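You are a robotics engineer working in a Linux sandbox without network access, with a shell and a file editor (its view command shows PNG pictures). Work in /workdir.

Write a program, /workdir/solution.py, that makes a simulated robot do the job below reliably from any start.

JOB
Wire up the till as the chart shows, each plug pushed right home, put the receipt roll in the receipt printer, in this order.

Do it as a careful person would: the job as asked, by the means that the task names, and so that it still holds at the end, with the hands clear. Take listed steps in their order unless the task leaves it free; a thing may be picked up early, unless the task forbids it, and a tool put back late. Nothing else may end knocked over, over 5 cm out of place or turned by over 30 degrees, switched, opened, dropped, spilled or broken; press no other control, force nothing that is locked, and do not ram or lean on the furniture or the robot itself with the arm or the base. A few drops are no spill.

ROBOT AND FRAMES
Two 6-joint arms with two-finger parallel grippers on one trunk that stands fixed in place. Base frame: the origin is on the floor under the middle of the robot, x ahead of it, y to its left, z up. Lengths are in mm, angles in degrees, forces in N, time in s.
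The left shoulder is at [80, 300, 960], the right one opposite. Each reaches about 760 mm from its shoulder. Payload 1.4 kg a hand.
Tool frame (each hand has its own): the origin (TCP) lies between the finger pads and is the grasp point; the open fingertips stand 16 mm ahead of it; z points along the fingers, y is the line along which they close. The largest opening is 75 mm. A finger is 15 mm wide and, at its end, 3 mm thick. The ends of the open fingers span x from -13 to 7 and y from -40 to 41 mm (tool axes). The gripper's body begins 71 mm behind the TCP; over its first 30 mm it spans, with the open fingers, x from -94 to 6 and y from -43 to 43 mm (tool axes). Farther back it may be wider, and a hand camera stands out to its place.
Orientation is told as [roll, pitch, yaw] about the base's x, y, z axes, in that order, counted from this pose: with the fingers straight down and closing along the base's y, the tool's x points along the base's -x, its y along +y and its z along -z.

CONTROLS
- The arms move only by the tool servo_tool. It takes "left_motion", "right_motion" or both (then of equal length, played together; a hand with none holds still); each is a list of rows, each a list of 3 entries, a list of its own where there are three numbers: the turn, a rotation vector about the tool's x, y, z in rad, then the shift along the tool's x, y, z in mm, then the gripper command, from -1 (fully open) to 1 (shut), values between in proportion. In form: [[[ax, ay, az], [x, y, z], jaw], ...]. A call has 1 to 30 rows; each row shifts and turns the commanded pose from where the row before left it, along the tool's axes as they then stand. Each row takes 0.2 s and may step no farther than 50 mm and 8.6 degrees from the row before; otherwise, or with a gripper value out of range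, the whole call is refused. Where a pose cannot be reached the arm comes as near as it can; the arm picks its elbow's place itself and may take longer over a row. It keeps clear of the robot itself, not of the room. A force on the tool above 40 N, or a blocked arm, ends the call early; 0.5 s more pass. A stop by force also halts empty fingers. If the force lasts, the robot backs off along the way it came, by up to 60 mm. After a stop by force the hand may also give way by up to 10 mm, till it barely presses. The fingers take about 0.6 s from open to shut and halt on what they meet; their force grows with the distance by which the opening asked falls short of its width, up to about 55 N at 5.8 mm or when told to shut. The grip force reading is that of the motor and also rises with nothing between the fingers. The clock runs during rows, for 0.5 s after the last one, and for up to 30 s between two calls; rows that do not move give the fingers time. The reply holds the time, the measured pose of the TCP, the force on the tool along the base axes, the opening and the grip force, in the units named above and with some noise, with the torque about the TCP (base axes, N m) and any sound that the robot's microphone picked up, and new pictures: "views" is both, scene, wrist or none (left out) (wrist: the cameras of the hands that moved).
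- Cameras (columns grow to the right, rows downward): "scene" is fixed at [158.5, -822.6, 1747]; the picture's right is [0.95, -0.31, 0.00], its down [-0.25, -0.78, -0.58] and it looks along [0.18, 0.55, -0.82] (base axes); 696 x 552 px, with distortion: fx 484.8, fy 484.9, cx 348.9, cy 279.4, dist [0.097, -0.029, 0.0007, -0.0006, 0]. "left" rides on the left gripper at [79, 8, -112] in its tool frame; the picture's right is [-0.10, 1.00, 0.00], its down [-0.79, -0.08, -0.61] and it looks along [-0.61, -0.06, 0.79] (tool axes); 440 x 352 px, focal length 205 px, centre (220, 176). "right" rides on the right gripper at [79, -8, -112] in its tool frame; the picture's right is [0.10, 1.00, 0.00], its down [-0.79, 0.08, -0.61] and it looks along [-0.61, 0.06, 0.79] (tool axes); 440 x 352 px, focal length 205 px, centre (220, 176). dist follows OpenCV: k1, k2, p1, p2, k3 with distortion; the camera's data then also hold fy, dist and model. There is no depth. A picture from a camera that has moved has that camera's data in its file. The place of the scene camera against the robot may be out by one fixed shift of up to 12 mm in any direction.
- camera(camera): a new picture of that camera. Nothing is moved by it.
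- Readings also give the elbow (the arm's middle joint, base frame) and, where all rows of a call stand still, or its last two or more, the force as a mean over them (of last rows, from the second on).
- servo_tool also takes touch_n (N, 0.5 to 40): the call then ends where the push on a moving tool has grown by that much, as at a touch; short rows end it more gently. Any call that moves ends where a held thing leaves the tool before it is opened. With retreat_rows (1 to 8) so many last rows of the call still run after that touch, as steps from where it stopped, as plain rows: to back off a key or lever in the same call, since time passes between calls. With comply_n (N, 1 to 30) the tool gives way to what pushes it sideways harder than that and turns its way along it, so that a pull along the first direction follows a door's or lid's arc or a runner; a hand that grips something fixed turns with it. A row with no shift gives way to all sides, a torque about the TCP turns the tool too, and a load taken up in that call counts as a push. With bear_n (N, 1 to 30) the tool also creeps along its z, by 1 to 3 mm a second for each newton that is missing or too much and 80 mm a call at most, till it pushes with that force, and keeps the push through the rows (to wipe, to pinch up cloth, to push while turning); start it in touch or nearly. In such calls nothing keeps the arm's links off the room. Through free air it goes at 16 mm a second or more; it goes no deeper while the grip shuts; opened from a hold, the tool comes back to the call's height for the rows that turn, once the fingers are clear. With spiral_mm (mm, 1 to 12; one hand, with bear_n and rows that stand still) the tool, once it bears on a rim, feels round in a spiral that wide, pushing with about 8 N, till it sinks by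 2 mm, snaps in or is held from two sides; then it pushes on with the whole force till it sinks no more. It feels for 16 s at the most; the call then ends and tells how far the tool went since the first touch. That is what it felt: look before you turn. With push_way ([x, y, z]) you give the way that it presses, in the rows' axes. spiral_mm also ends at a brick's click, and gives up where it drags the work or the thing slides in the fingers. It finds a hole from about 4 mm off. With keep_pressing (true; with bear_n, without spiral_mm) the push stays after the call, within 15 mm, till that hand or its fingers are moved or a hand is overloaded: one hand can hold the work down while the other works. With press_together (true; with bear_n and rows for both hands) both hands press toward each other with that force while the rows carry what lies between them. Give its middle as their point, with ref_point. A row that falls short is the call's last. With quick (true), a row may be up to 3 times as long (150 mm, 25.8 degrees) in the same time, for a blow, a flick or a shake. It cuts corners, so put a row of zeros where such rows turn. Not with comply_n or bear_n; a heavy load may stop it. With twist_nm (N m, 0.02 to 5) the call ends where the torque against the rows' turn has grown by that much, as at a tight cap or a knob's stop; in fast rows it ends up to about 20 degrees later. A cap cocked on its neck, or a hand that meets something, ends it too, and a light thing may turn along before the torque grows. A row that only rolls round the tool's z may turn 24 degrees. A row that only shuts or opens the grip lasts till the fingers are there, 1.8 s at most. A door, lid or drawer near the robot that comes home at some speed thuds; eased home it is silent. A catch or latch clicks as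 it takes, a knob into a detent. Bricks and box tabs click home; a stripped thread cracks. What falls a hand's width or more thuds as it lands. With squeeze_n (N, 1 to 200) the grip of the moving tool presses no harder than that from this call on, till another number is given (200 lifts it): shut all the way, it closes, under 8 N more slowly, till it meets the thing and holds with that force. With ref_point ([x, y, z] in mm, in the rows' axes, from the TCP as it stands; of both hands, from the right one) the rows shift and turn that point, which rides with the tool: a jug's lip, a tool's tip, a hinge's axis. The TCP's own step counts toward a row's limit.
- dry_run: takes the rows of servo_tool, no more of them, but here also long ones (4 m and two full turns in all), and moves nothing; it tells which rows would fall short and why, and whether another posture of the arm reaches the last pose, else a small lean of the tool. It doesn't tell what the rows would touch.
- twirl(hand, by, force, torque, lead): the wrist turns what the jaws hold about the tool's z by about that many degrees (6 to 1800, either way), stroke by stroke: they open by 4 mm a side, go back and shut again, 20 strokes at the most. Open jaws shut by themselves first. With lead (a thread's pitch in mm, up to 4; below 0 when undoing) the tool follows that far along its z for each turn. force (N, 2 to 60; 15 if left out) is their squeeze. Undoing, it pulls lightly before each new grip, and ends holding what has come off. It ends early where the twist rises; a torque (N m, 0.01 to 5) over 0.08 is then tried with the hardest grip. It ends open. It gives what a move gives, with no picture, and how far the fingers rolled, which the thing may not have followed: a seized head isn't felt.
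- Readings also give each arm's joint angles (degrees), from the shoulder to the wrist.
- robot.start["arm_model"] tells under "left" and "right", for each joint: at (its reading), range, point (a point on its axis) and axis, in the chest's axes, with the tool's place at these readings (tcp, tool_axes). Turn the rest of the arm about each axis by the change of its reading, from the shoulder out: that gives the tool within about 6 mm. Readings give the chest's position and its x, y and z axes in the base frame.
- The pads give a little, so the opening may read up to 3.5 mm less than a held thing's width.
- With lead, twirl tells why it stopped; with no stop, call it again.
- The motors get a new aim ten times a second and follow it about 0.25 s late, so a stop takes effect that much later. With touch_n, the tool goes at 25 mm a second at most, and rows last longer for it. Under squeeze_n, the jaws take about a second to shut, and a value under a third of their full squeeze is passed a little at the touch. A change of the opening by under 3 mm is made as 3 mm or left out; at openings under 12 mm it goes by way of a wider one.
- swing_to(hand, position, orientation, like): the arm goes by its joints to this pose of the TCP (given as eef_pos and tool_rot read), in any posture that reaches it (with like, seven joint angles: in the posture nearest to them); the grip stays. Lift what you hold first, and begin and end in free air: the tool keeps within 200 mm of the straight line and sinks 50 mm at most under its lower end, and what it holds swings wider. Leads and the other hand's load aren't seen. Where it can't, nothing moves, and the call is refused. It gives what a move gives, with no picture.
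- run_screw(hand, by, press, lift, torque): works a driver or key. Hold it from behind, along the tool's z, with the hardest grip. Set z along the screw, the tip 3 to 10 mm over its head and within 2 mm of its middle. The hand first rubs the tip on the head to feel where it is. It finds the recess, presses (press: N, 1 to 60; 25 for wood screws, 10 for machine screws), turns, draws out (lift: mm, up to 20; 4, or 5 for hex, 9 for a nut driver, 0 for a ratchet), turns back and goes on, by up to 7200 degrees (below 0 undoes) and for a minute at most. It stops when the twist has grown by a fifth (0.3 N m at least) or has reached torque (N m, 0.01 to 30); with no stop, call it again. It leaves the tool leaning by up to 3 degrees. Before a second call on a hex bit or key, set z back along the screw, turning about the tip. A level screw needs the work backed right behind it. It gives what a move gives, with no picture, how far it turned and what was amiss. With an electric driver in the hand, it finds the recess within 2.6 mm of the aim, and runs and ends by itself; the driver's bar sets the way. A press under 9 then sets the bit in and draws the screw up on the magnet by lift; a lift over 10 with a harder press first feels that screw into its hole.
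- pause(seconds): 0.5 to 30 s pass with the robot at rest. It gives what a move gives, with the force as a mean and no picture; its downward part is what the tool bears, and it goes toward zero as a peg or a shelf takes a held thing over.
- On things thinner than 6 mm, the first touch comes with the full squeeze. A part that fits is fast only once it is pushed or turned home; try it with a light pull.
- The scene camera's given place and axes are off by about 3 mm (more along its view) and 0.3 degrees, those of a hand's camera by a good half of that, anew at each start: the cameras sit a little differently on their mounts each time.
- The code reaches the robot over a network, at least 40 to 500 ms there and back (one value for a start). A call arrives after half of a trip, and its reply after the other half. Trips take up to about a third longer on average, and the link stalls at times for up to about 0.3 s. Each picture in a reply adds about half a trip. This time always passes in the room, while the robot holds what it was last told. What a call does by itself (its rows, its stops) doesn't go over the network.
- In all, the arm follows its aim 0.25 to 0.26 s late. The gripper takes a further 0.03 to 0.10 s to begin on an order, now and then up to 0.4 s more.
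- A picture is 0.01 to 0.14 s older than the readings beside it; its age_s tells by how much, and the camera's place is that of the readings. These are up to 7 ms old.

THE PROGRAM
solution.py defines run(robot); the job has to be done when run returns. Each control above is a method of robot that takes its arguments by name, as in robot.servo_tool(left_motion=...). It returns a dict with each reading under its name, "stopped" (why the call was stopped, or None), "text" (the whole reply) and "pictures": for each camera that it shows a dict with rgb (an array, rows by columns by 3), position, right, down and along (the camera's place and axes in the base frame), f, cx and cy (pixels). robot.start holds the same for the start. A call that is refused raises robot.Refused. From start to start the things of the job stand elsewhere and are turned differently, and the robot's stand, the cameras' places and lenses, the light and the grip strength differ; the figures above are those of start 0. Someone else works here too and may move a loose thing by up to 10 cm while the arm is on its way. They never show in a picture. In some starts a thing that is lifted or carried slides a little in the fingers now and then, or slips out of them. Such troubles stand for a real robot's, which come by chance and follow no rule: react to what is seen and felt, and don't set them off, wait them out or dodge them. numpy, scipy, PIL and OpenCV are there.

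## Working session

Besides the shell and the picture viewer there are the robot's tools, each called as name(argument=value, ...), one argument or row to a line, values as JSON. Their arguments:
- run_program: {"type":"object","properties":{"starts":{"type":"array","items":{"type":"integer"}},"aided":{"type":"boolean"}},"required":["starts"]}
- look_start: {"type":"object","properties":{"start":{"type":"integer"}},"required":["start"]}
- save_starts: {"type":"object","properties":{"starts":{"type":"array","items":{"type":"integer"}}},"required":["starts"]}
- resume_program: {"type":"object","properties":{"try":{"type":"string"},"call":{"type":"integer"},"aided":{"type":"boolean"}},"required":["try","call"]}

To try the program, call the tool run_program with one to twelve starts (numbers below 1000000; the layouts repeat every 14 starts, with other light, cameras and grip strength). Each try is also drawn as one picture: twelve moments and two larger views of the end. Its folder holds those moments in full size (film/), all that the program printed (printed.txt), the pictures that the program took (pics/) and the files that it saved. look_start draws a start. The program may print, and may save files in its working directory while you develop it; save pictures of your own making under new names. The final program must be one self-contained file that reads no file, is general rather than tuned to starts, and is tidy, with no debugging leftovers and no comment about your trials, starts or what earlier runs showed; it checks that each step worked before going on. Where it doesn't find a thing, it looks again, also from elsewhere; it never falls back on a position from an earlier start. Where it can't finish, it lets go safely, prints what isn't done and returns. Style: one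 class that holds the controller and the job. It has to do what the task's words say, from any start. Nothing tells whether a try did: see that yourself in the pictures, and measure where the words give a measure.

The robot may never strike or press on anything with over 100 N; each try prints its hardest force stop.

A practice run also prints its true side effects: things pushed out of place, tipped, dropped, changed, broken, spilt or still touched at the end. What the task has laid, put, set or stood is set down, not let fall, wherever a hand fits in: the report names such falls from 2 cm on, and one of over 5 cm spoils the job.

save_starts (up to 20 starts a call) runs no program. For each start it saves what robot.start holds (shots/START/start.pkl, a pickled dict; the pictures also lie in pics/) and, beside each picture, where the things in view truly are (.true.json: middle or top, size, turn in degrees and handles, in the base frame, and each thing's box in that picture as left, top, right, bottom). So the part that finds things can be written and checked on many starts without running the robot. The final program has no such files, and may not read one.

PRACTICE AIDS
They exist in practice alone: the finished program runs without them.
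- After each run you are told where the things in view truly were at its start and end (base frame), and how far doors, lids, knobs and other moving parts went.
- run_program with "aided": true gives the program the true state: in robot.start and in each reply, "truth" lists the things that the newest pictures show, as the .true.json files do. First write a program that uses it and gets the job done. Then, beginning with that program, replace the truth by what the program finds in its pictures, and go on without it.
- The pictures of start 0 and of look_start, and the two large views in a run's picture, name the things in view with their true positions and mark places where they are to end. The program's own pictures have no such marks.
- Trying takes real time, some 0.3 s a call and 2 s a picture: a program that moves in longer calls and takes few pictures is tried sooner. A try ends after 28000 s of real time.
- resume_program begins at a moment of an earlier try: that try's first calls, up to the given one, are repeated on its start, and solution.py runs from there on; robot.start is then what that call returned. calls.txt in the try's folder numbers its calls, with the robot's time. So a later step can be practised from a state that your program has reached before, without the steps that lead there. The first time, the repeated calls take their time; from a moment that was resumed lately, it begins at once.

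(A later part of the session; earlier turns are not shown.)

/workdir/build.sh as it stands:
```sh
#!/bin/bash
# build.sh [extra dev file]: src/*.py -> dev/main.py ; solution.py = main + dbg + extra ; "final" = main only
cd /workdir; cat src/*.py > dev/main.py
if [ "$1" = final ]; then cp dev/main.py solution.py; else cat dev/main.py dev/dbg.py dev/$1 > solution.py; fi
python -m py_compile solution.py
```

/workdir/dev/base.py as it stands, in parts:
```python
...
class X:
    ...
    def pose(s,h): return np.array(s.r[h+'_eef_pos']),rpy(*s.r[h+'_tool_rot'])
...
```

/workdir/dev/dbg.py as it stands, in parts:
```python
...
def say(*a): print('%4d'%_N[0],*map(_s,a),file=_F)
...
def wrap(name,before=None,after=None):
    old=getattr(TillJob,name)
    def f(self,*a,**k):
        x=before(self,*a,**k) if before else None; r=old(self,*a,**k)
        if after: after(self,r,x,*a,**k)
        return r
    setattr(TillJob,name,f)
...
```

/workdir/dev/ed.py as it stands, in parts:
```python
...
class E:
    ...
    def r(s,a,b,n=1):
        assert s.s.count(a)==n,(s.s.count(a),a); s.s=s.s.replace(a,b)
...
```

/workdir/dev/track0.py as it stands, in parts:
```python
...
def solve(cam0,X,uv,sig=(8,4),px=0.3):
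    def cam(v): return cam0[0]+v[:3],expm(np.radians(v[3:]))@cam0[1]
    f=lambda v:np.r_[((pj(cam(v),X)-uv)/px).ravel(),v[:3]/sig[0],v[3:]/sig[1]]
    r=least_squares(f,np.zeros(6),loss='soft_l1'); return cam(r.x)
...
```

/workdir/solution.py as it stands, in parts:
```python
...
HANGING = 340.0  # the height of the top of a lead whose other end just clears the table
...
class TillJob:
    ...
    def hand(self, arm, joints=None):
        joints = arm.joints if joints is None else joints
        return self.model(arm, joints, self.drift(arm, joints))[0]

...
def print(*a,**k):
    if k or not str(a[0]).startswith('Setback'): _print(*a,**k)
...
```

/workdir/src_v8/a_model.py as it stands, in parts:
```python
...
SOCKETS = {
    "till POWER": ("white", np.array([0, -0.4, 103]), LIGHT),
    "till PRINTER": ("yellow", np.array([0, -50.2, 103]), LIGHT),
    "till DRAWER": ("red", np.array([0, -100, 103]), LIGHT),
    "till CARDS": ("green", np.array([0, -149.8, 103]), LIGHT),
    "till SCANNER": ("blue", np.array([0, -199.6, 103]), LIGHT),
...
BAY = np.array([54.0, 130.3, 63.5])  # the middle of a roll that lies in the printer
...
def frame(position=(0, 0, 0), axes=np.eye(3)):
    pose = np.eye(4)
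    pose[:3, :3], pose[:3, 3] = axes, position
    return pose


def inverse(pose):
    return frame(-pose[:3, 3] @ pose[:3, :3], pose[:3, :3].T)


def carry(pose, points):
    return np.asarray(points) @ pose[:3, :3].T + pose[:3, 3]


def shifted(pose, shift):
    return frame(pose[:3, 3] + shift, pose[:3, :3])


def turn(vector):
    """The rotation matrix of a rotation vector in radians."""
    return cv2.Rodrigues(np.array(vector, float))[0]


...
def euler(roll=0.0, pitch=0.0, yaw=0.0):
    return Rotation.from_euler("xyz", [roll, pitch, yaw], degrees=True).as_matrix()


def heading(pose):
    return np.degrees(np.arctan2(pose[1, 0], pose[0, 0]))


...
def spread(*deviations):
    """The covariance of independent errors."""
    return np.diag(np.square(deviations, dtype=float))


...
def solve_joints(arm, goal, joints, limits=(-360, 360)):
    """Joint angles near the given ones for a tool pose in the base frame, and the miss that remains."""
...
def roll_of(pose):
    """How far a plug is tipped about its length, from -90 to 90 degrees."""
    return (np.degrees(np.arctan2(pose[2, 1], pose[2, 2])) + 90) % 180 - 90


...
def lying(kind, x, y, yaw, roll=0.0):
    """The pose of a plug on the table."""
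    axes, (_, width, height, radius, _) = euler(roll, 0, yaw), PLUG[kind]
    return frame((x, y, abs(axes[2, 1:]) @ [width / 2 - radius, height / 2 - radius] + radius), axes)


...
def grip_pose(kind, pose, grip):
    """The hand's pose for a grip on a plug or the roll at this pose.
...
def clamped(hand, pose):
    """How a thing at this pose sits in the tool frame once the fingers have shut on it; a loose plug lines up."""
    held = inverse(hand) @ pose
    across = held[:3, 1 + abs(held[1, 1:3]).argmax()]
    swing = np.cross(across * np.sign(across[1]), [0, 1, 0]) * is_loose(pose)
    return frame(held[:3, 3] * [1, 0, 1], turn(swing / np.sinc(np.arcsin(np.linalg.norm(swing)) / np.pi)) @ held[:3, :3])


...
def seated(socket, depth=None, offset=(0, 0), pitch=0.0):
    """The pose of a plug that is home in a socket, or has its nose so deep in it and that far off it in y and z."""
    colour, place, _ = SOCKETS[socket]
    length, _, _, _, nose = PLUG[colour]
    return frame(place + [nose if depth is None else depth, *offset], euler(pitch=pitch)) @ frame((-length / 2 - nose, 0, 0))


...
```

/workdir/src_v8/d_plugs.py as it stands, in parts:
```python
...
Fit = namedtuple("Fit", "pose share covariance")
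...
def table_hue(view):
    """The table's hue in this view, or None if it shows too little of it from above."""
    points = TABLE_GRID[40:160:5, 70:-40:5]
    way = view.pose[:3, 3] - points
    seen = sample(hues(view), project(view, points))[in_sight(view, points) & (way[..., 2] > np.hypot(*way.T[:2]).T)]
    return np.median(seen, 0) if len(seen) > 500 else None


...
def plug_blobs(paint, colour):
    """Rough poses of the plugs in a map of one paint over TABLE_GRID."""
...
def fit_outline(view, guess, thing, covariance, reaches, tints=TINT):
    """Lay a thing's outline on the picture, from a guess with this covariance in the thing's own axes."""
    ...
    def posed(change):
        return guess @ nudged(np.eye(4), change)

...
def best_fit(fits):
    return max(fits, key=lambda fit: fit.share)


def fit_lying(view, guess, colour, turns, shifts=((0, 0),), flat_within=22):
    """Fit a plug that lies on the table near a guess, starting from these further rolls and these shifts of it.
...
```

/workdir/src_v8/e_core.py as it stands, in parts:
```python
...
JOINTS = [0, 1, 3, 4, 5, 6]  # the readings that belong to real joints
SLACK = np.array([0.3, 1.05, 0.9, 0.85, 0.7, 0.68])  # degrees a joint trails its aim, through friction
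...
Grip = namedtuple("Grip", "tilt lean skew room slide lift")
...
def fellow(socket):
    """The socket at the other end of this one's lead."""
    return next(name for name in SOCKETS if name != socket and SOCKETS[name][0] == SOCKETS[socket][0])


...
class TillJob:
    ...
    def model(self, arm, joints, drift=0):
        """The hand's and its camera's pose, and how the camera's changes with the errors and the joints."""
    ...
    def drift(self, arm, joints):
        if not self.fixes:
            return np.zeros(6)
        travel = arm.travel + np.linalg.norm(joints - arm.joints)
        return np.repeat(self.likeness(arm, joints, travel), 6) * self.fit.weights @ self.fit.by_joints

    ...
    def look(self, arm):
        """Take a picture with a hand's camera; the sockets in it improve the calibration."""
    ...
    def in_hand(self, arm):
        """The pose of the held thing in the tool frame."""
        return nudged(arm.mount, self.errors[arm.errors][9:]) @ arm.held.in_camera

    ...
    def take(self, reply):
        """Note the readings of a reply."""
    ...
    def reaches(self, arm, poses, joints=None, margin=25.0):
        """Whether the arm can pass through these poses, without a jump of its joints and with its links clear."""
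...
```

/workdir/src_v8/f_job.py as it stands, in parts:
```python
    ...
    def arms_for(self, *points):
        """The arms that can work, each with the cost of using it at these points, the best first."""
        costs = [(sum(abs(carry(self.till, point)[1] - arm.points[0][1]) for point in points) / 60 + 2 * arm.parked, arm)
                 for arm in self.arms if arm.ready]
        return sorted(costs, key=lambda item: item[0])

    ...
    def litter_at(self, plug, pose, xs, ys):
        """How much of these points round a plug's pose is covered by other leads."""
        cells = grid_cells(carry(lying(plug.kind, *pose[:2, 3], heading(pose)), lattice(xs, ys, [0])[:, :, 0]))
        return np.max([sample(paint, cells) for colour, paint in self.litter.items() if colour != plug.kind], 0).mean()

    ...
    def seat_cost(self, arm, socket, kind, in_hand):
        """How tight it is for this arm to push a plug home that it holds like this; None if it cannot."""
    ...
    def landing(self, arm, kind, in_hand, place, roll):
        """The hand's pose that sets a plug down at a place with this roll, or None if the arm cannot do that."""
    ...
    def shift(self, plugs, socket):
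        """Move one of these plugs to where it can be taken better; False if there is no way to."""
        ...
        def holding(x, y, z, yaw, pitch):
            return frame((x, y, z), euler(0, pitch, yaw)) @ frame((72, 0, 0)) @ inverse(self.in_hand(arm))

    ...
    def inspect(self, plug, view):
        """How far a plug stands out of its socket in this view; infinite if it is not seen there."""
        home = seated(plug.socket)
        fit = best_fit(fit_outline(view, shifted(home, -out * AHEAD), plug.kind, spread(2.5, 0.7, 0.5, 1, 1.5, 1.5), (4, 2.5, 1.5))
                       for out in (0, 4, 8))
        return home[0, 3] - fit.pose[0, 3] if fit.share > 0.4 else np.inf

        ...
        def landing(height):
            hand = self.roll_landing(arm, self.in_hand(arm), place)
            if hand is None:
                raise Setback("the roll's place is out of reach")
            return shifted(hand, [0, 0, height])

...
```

```bash
cd /workdir && cat > /tmp/tidy.py <<'EOF'
import sys; sys.path.insert(0,'/workdir/dev')
from ed import E
with E('src/a_model.py') as e:
    e.r("TRUNK = np.array([((-80, -435, 770), (157, 435, 845)), ((45, 265, 845), (115, 335, 1000)), ((45, -335, 845), (115, -265, 1000))])",
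        "TRUNK = np.array([((-80, -435, 770), (157, 435, 845)),\n                  ((45, 265, 845), (115, 335, 1000)), ((45, -335, 845), (115, -265, 1000))])")
    e.r("    return frame(held[:3, 3] * [1, 0, 1], turn(swing / np.sinc(np.arcsin(np.linalg.norm(swing)) / np.pi)) @ held[:3, :3])",
        "    swing = swing / np.sinc(np.arcsin(np.linalg.norm(swing)) / np.pi)\n    return frame(held[:3, 3] * [1, 0, 1], turn(swing) @ held[:3, :3])")
    e.r("    return frame(place + [nose if depth is None else depth, *offset], euler(pitch=pitch)) @ frame((-length / 2 - nose, 0, 0))",
        "    tip = frame(place + [nose if depth is None else depth, *offset], euler(pitch=pitch))\n    return tip @ frame((-length / 2 - nose, 0, 0))")
with E('src/d_plugs.py') as e:
    e.r("# A thing's pose, the share of its outline that the picture bears out, and the pose's covariance.\nFit = namedtuple(\"Fit\", \"pose share covariance\")",
        "# A thing's pose, and the share of its outline that the picture bears out.\nFit = namedtuple(\"Fit\", \"pose share\")")
    e.r("Fit(guess, 0.0, covariance)","Fit(guess, 0.0)")
    e.r("""            covariance = np.linalg.inv(weighted @ slope + trust)
            step = step - covariance @ (weighted @ miss + trust @ step)
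    return Fit(posed(step), np.mean(found & (abs(miss) < 0.67 * reaches[-1])), covariance)""",
"""            step = step - np.linalg.solve(weighted @ slope + trust, weighted @ miss + trust @ step)
    return Fit(posed(step), np.mean(found & (abs(miss) < 0.67 * reaches[-1])))""")
    e.r("""        start = lying(colour, *guess[:2, 3] + euler(yaw=heading(guess))[:2, :2] @ shift, heading(guess), roll_of(guess) + turning)
""","""        middle = guess[:2, 3] + euler(yaw=heading(guess))[:2, :2] @ shift
        start = lying(colour, *middle, heading(guess), roll_of(guess) + turning)
""")
    e.r("    pose, share, covariance = max(fits","    pose, share = max(fits")
    e.r("euler(roll * (abs(roll) > flat_within), pitch * (abs(pitch) > 5), yaw)), share, covariance)","euler(roll * (abs(roll) > flat_within), pitch * (abs(pitch) > 5), yaw)), share)")
    e.r("""    place = points.reshape(-1, 3)[paint.argmax()]
    fit = best_fit(fit_outline(view, frame(place, euler(yaw=yaw)), "roll", spread(12, 12, 2.5, 0.5, 0.5, 15), (12, 7, 4, 2.5))
""","""    place, doubt = points.reshape(-1, 3)[paint.argmax()], spread(12, 12, 2.5, 0.5, 0.5, 15)
    fit = best_fit(fit_outline(view, frame(place, euler(yaw=yaw)), "roll", doubt, (12, 7, 4, 2.5))
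""")
    e.r("""    plugs = [(colour, fit_lying(view, guess, colour, (0, 90))) for colour in PAINT for guess in plug_blobs(paints[colour], colour)]
    return shown, paints, [(colour, fit) for colour, fit in plugs if fit.share > 0.5]
""",'''    plugs = [(colour, fit_lying(view, guess, colour, (0, 90)))
             for colour in PAINT for guess in plug_blobs(paints[colour], colour)]
    return shown, paints, [(colour, fit) for colour, fit in plugs if fit.share > 0.5]


def gap_of(view, socket):
    """How far a plug stands out of this socket in a view; infinite if it is not seen there."""
    home, doubt = seated(socket), spread(2.5, 0.7, 0.5, 1, 1.5, 1.5)
    fit = best_fit(fit_outline(view, shifted(home, [-out, 0, 0]), SOCKETS[socket][0], doubt, (4, 2.5, 1.5))
                   for out in (0, 4, 8))
    return home[0, 3] - fit.pose[0, 3] if fit.share > 0.4 else np.inf


''')
EOF
grep -n "plug.kind\|\.kind" src/f_job.py | grep -n "inspect" ; sed -n 556,562p src/f_job.py; tail -c 200 src/d_plugs.py | cat -A | tail -5; head -c 200 src/e_core.py | cat -A | head -3; tail -c 100 src/e_core.py | cat -A; head -c 100 src/f_job.py | cat -A; python - <<'EOF'
import re
s=open('/workdir/solution.py').read()
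for m in re.finditer(r'\n(\n*)( *# -{20,}.*)\n',s): print(len(m[1]),m[2][:90])
EOF
```

```text
        """How far a plug stands out of its socket in this view; infinite if it is not seen there."""
        home = seated(plug.socket)
        fit = best_fit(fit_outline(view, shifted(home, -out * AHEAD), plug.kind, spread(2.5, 0.7, 0.5, 1, 1.5, 1.5), (4, 2.5, 1.5))
                       for out in (0, 4, 8))
        return home[0, 3] - fit.pose[0, 3] if fit.share > 0.4 else np.inf

    def stands_out(self, plug):
r, fit_lying(view, guess, colour, (0, 90))) for colour in PAINT for guess in plug_blobs(paints[colour], colour)]$
    return shown, paints, [(colour, fit) for colour, fit in plugs if fit.share > 0.5]$
$
# ---------------------------------------------------------------- the robot and its job$
$
JOINTS = [0, 1, 3, 4, 5, 6]  # the readings that belong to real joints$
   try:$
            self.park(other)$
        except Setback:$
            other.rest = other.joints$
$
    # ------------------------------------------------------------ finding the things$
$
    def find_1 # ---------------------------------------------------------------- what the things are lik
1 # ---------------------------------------------------------------- what the hand is like
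1 # ---------------------------------------------------------------- geometry
2 # ---------------------------------------------------------------- pictures
2 # ---------------------------------------------------------------- the camera's pose from 
2 # ---------------------------------------------------------------- plugs and the roll in p
1 # ---------------------------------------------------------------- the robot and its job
1     # ------------------------------------------------------------ where the hands truly a
1     # ------------------------------------------------------------ moving
1     # ------------------------------------------------------------ finding a way
1     # ------------------------------------------------------------ finding the things
1     # ------------------------------------------------------------ choosing how to take a 
1     # ------------------------------------------------------------ taking and laying down
1     # ------------------------------------------------------------ plugging in
1     # ------------------------------------------------------------ the wiring, step by ste
1     # ------------------------------------------------------------ the roll
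1     # ------------------------------------------------------------ the whole job
```

```bash
cd /workdir && python - <<'EOF'
s=open('/tmp/tidy.py').read()
s=s.replace('def gap_of(view, socket):','def gap_of(view, plug):').replace('out of this socket in a view','out of its socket in a view').replace('seated(socket), spread(2.5','seated(plug.socket), spread(2.5').replace('SOCKETS[socket][0], doubt','plug.kind, doubt')
s=s.replace("else np.inf\n\n\n''')","else np.inf\n\n''')")
s+='''
with E('src/e_core.py') as e:
    e.r("SPARE = np.array([[6, 6, 22, 6, 6, 6], [6, 6, 10, 6, 6, 6]])  # degrees that a planned posture keeps from the joints' limits",
        "SPARE = np.array([[6, 6, 22, 6, 6, 6], [6, 6, 10, 6, 6, 6]])  # degrees that a plan keeps from the joints' limits")
    e.r("""ORDER = ["yellow", "white", "red", "green", "blue"]  # it keeps each low socket free of hanging leads until it has its plug
""","""# This order of the leads keeps each low socket free of hanging ones until it has its plug.
ORDER = ["yellow", "white", "red", "green", "blue"]
""")
    e.r("PUSHES = np.array([(8, 0, 0), (15, 0, 0), (21, 0, 0), (25, 0, -2), (28, 0, -4), (29, 0, 3), (30, 3, -1), (31, -3, -1)], float)",
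        "PUSHES = np.array([(8, 0, 0), (15, 0, 0), (21, 0, 0), (25, 0, -2),\\n                   (28, 0, -4), (29, 0, 3), (30, 3, -1), (31, -3, -1)], float)")
    e.r("# mm that a plug may seem to stand out: when it is home, and when its lead pulls it askew","# mm that a plug may seem to stand out: when home, and when its lead pulls it askew")
    e.r("""        arm = SimpleNamespace(
            name=name,""","""        tool = frame(model["tcp"] + chest, Rotation.from_matrix(np.transpose(model["tool_axes"])).as_matrix())
        arm = SimpleNamespace(
            name=name,""")
    e.r("""            limits=limits, tool=frame(model["tcp"] + chest, Rotation.from_matrix(np.transpose(model["tool_axes"])).as_matrix()),
            joints=np.array(start[name + "_joint angles"])[JOINTS],
""","""            limits=limits, tool=tool, joints=np.array(start[name + "_joint angles"])[JOINTS],
""")
    e.r("""            near = np.clip([-arm.side * np.degrees(np.arctan2(wrist[1], wrist[0])), 25, 90, 30, 90, 0] - offsets, low, high)
        joints, miss = solve_joints(arm, goal, near + offsets, offsets + [np.minimum(low, near - 1), np.maximum(high, near + 1)])
""","""            swing = -arm.side * np.degrees(np.arctan2(wrist[1], wrist[0]))
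            near = np.clip([swing, 25, 90, 30, 90, 0] - offsets, low, high)
        limits = offsets + [np.minimum(low, near - 1), np.maximum(high, near + 1)]
        joints, miss = solve_joints(arm, goal, near + offsets, limits)
""")
    e.r("view.free, view.mount = unmarked, inverse(view.hand) @ view.pose\\n        hue = table_hue(view)","view.free = unmarked\\n        hue = table_hue(view)")
    e.r("""        view.hand, view.pose, by_errors, by_joints = self.model(""","""        _, view.pose, by_errors, by_joints = self.model(""")
    e.r("""            view.hand, view.pose, _, _ = self.model(arm, arm.joints, self.drift(arm, arm.joints))""","""            view.pose = self.model(arm, arm.joints, self.drift(arm, arm.joints))[1]""")
    e.r("""                self.take(self.robot.swing_to(hand=arm.name, position=ending[arm.name + "_eef_pos"],
                                              orientation=ending[arm.name + "_tool_rot"], like=ending[arm.name + "_joint angles"]))
""","""                self.take(self.robot.swing_to(hand=arm.name, position=ending[arm.name + "_eef_pos"],
                                              orientation=ending[arm.name + "_tool_rot"],
                                              like=ending[arm.name + "_joint angles"]))
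""")
    e.r("""            lead, back = np.copysign(SLACK, advance), np.copysign(np.maximum(abs(advance) * (7 + 1.5 * beyond), 0.2), advance)
""","""            lead = np.copysign(SLACK, advance)
            back = np.copysign(np.maximum(abs(advance) * (7 + 1.5 * beyond), 0.2), advance)
""")
    e.r("""                ways.append((len(way) + 10 * (1 - share) + 25 * (rise < 0) + 8 * (len(crossing) > 3) + 60 * sum(flat), way))
""","""                drawbacks = 10 * (1 - share) + 25 * (rise < 0) + 8 * (len(crossing) > 3) + 60 * sum(flat)
                ways.append((len(way) + drawbacks, way))
""")
with E('src/f_job.py') as e:
    e.r("""        costs = [(sum(abs(carry(self.till, point)[1] - arm.points[0][1]) for point in points) / 60 + 2 * arm.parked, arm)
                 for arm in self.arms if arm.ready]
""","""        ys = carry(self.till, points)[:, 1]
        costs = [(abs(ys - arm.points[0][1]).sum() / 60 + 2 * arm.parked, arm) for arm in self.arms if arm.ready]
""")
    e.r("  # no other lead can hide it there","  # no other lead hides it")
    e.r("""        options = [(abs(grip.tilt - 20) / 10 + abs(grip.lean * np.cos(np.radians(grip.skew)) - 0.7 * roll) / 3
                    + abs((grip.skew + 90) % 180 - 90) / 5 + (22 - grip.room) / 5 + grip.lift / 2, grip)
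                   for grip in map(Grip._make, product(tilts, (0, 10, -10, 18, -18, 26, -26, 34, -34),
                                                       (0, 20, -20, 180, 160, 200), (22, 12), (0,), (0, 0.55 * height)))]
""","""        leans, skews = (0, 10, -10, 18, -18, 26, -26, 34, -34), (0, 20, -20, 180, 160, 200)
        options = [(abs(grip.tilt - 20) / 10 + abs(grip.lean * np.cos(np.radians(grip.skew)) - 0.7 * roll) / 3
                    + abs((grip.skew + 90) % 180 - 90) / 5 + (22 - grip.room) / 5 + grip.lift / 2, grip)
                   for grip in map(Grip._make, product(tilts, leans, skews, (22, 12), (0,), (0, 0.55 * height)))]
""")
    e.r("""                if self.landing(arm, plug.kind, clamped(grip_pose(plug.kind, plug.pose, grip), plug.pose), place, roll) is not None:
""","""                in_hand = clamped(grip_pose(plug.kind, plug.pose, grip), plug.pose)
                if self.landing(arm, plug.kind, in_hand, place, roll) is not None:
""")
    e.r("""        fit = fit_lying(self.look(arm), plug.pose, plug.kind, (0, 30, -30), ((0, 0), (6, 0), (-6, 0), (0, 6), (0, -6)), 16)
""","""        shifts = (0, 0), (6, 0), (-6, 0), (0, 6), (0, -6)
        fit = fit_lying(self.look(arm), plug.pose, plug.kind, (0, 30, -30), shifts, 16)
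""")
    e.r("""        for (_, arm), lean, tilt, side in product(self.arms_for(tips), (30, 38), (20, 35, 0), self.dice.permutation([1, -1])):
""","""        sides = self.dice.permutation([1, -1])
        for (_, arm), lean, tilt, side in product(self.arms_for(tips), (30, 38), (20, 35, 0), sides):
""")
    e.r("""        for above, yaw, pitch, share in product((35, 10), -side * np.array([45, 20, 0, -25, -50]), (-20, -40), (0, 0.5, 1)):
""","""        yaws = -side * np.array([45, 20, 0, -25, -50])
        for above, yaw, pitch, share in product((35, 10), yaws, (-20, -40), (0, 0.5, 1)):
""")
    e.r("""                     holding(x, y + 0.65 * (end - y), 165, yaw, pitch / 2), holding(x / 2 - 75, end, 100, yaw, 0)]
""","""                     holding(x, y + 0.65 * (end - y), 165, yaw, pitch / 2), holding(x / 2 - 75, end, 100, yaw, 0)]
""")
    e.r("""        firsts = [socket] + [fellow(socket)] * (self.seat_cost(arm, fellow(socket), plug.kind, self.in_hand(arm)) is not None)
""","""        reversible = self.seat_cost(arm, fellow(socket), plug.kind, self.in_hand(arm)) is not None
        firsts = [socket, fellow(socket)] if reversible else [socket]
""")
    e.d('inspect','')
    e.r("self.inspect(plug, self.look(arm))","gap_of(self.look(arm), plug)")
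    e.r('"""Look whether the plugs are home. Each has snapped in, so unless one was heard to come out, it takes a clear gap."""',
        '"""Look whether the plugs are home; each has snapped in, so it takes a pop or a clear gap to doubt one."""')
    e.r("""        moves = [lambda: self.shift(plugs, target), lambda: any(map(self.rake, cornered))][::-1 if self.boldness == 1 else 1]
""","""        moves = [lambda: self.shift(plugs, target), lambda: any(map(self.rake, cornered))]
        if self.boldness == 1:
            moves.reverse()
""")
    e.r("""                view = self.look(arm)
                fit = best_fit(fit_outline(view, frame(BAY + [x, 0, 0]), "roll", spread(5, 8, 2, 0.5, 0.5, 8), (9, 5, 3, 2))
""","""                view, doubt = self.look(arm), spread(5, 8, 2, 0.5, 0.5, 8)
                fit = best_fit(fit_outline(view, frame(BAY + [x, 0, 0]), "roll", doubt, (9, 5, 3, 2))
""")
    e.r("""        print("Not done: " + "; ".join(undone) + "." if undone else "The till is wired up and the roll is in the printer.")
""","""        print(f"Not done: {'; '.join(undone)}." if undone else "The till is wired up and the roll is in the printer.")
""")
'''
open('/tmp/tidy.py','w').write(s)
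EOF
grep -n "view\.hand\|\.hand\b[^(]" src/*.py | head; python /tmp/tidy.py && awk 'length>120 {print FILENAME":"FNR": "$0}' src/*.py
```

```text
src/e_core.py:157:        view.hand, view.pose, by_errors, by_joints = self.model(arm, arm.joints, self.drift(arm, arm.joints))
src/e_core.py:179:            view.hand, view.pose, _, _ = self.model(arm, arm.joints, self.drift(arm, arm.joints))
src/e_core.py:180:        view.free, view.mount = unmarked, inverse(view.hand) @ view.pose
src/f_job.py:411:                 stops = [(x, y + side * 20, HANGING + above), (x, y + side * 20, HANGING), (x, y + 0.27 * (end - y), 250)]
src/f_job.py:435:             litter = sum(100 * self.litter_at(far, place, np.r_[-40:41:8], np.r_[-wide:wide + 1:3]) for wide in (21, 39))
src/f_job.py:528:         """Push with growing force until the plug snaps in or sticks part way, and let go; False if it does not go in."""
```

```bash
cd /workdir && python - <<'EOF'
import sys; sys.path.insert(0,'/workdir/dev')
from ed import E
with E('src/f_job.py') as e:
    e.r("""                stops = [(x, y + side * 20, HANGING + above), (x, y + side * 20, HANGING), (x, y + 0.27 * (end - y), 250)]
""","""                foot = x, y + side * 20
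                stops = [(*foot, HANGING + above), (*foot, HANGING), (x, y + 0.27 * (end - y), 250)]
""")
    e.r("""            litter = sum(100 * self.litter_at(far, place, np.r_[-40:41:8], np.r_[-wide:wide + 1:3]) for wide in (21, 39))
""","""            litter = sum(self.litter_at(far, place, np.r_[-40:41:8], np.r_[-wide:wide + 1:3]) for wide in (21, 39))
""")
    e.r("cost += 1.2 * slack + litter + 60","cost += 1.2 * slack + 100 * litter + 60")
    e.r('"""Push with growing force until the plug snaps in or sticks part way, and let go; False if it does not go in."""','"""Push ever harder until the plug snaps in or sticks part way, and let go; False if it does not go in."""')
with E('dev/dbg.py') as e:
    e.r("    h=arm.held\n    say('  look'","    h=arm.held; v.hand=self.hand(arm); v.mount=inverse(v.hand)@v.pose\n    say('  look'")
    e.r("wrap('inspect',None,lambda s,r,x,plug,view:say('  out',plug.socket,r,_best[0]))","_gap=gap_of\ndef gap_of(view,plug):\n    r=_gap(view,plug); say('  out',plug.socket,r,_best[0]); return r")
EOF
awk 'length>120 {print FILENAME":"FNR": "$0}' src/*.py; ./build.sh final; python -m pyflakes solution.py 2>&1 | head; python dev/unused.py; grep -n "arms_for(" src/*.py; diff <(cat src_v8/*.py) solution.py | grep -c '^[<>]'; python - <<'EOF'
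import re
s=open('/workdir/solution.py').read()
for m in re.finditer(r'\n(\n*)(# -{20,}.*)\n',s): print(len(m[1]),m[2][:90])
EOF
```

```text
python3.13: No module named pyflakes
['__init__']
attrs never read set()
ns never read set()
src/f_job.py:36:    def arms_for(self, *points):
src/f_job.py:44:        for (tilt, ahead), (_, arm) in product(((0, 15), (20, 70), (40, 170)), self.arms_for(point)):
src/f_job.py:194:        for arm_cost, arm in self.arms_for(pose[:3, 3], *to_serve):
src/f_job.py:253:        ways = sorted(((arm_cost + cost, arm, grip) for arm_cost, arm in self.arms_for(plug.pose[:3, 3])
src/f_job.py:379:        for (_, arm), lean, tilt, side in product(self.arms_for(tips), (30, 38), (20, 35, 0), sides):
src/f_job.py:564:        for (_, arm), (yaw, tilt) in product(self.arms_for(place), INSPECTIONS):
src/f_job.py:757:        for (_, arm), skew, tilt in product(self.arms_for(pose[:3, 3], BAY), (0, 180), (22, 35, 10, 0)):
src/f_job.py:807:        for (_, arm), tilt in product(self.arms_for(BAY), (22, 35, 45)):
133
1 # ---------------------------------------------------------------- what the things are lik
1 # ---------------------------------------------------------------- what the hand is like
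1 # ---------------------------------------------------------------- geometry
2 # ---------------------------------------------------------------- pictures
2 # ---------------------------------------------------------------- the camera's pose from 
2 # ---------------------------------------------------------------- plugs and the roll in p
2 # ---------------------------------------------------------------- the robot and its job
```

look_start(
  start=9,
)

```text
time: 0.0
left_eef_pos: [396.9, 300.6, 882.8]
left_tool_rot: [-0.7, -0.2, -0.5]
left_force: [0.3, 0.5, 0.2]
left_moment: [0.0, 0.0, 0.0]
left_width: 74.9
left_finger_force: 0.0
left_joint angles: [-0.3, 26.7, 0.0, 93.8, 59.4, 89.3, -0.8]
left_elbow: [198.9, 300.9, 1196.1]
right_eef_pos: [396.7, -300.5, 882.5]
right_tool_rot: [0.8, -0.2, 0.3]
right_force: [-0.7, -0.4, -0.1]
right_moment: [0.07, 0.0, -0.03]
right_width: 74.9
right_finger_force: 0.2
right_joint angles: [-0.4, 26.6, 0.0, 93.9, 59.2, 89.2, -0.7]
right_elbow: [198.0, -301.0, 1196.1]
chest position: [-0.1, -0.1, 959.9]
chest axes: [[1.0, 0.0, 0.0], [0.0, 1.0, 0.0], [0.0, 0.0, 1.0]]
pictures: runs/050_start9/pics/000_scene.png, runs/050_start9/pics/000_right.png, runs/050_start9/pics/000_left.png
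```

View /workdir/runs/050_start9/pics/000_scene.png

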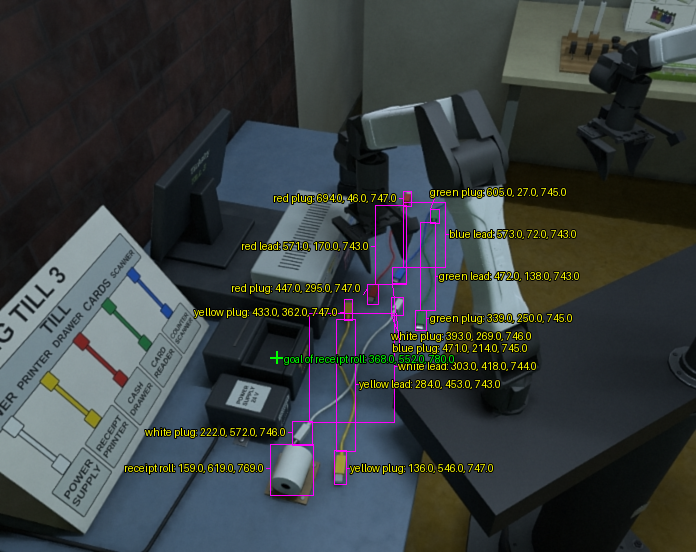

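View /workdir/runs/049_start261/film.png

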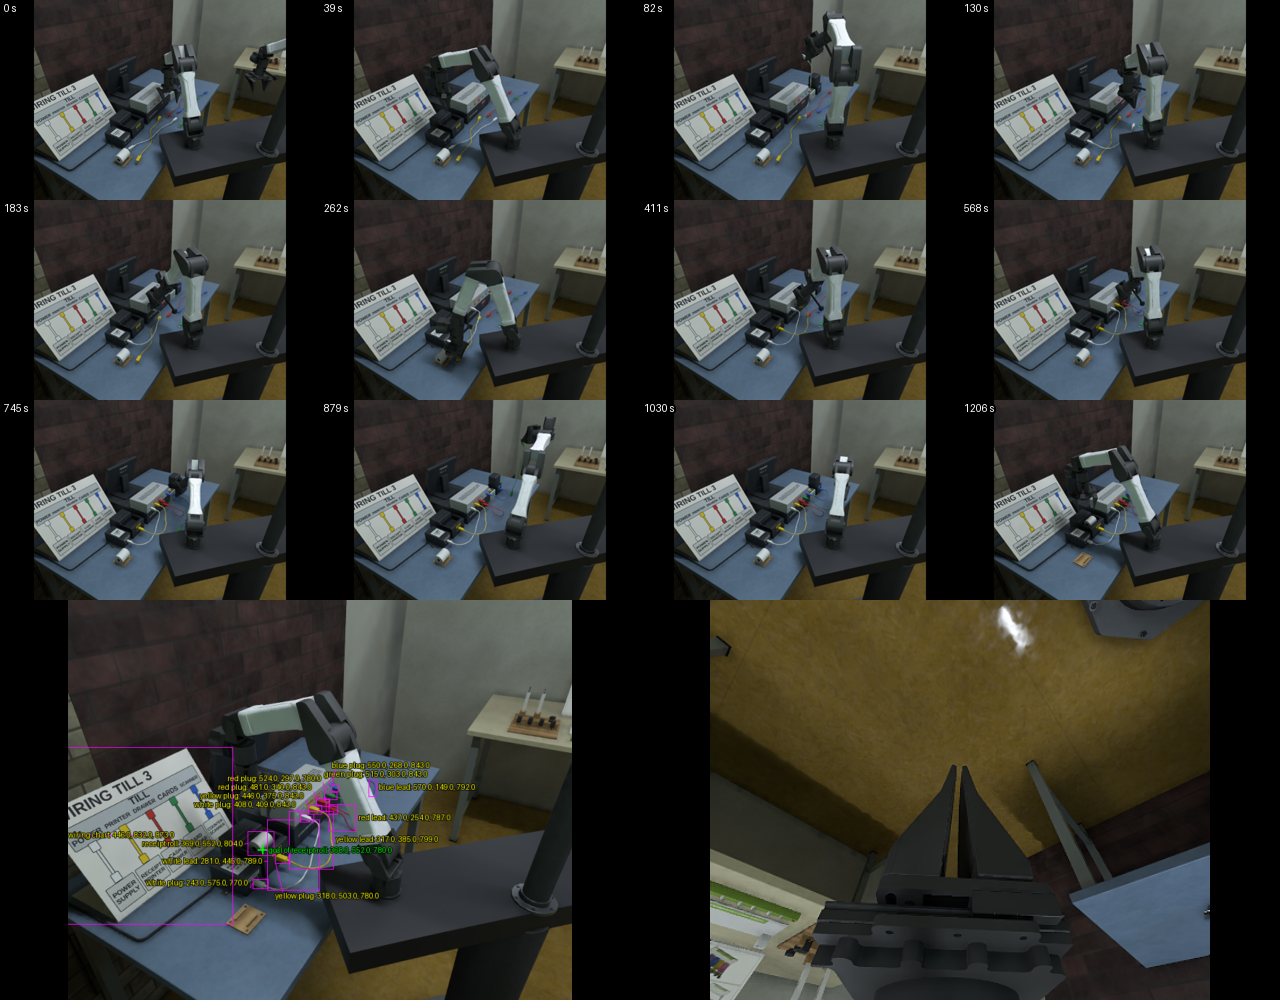

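```bash
cd /workdir && ./build.sh none.py
```

```text
(no output)
```

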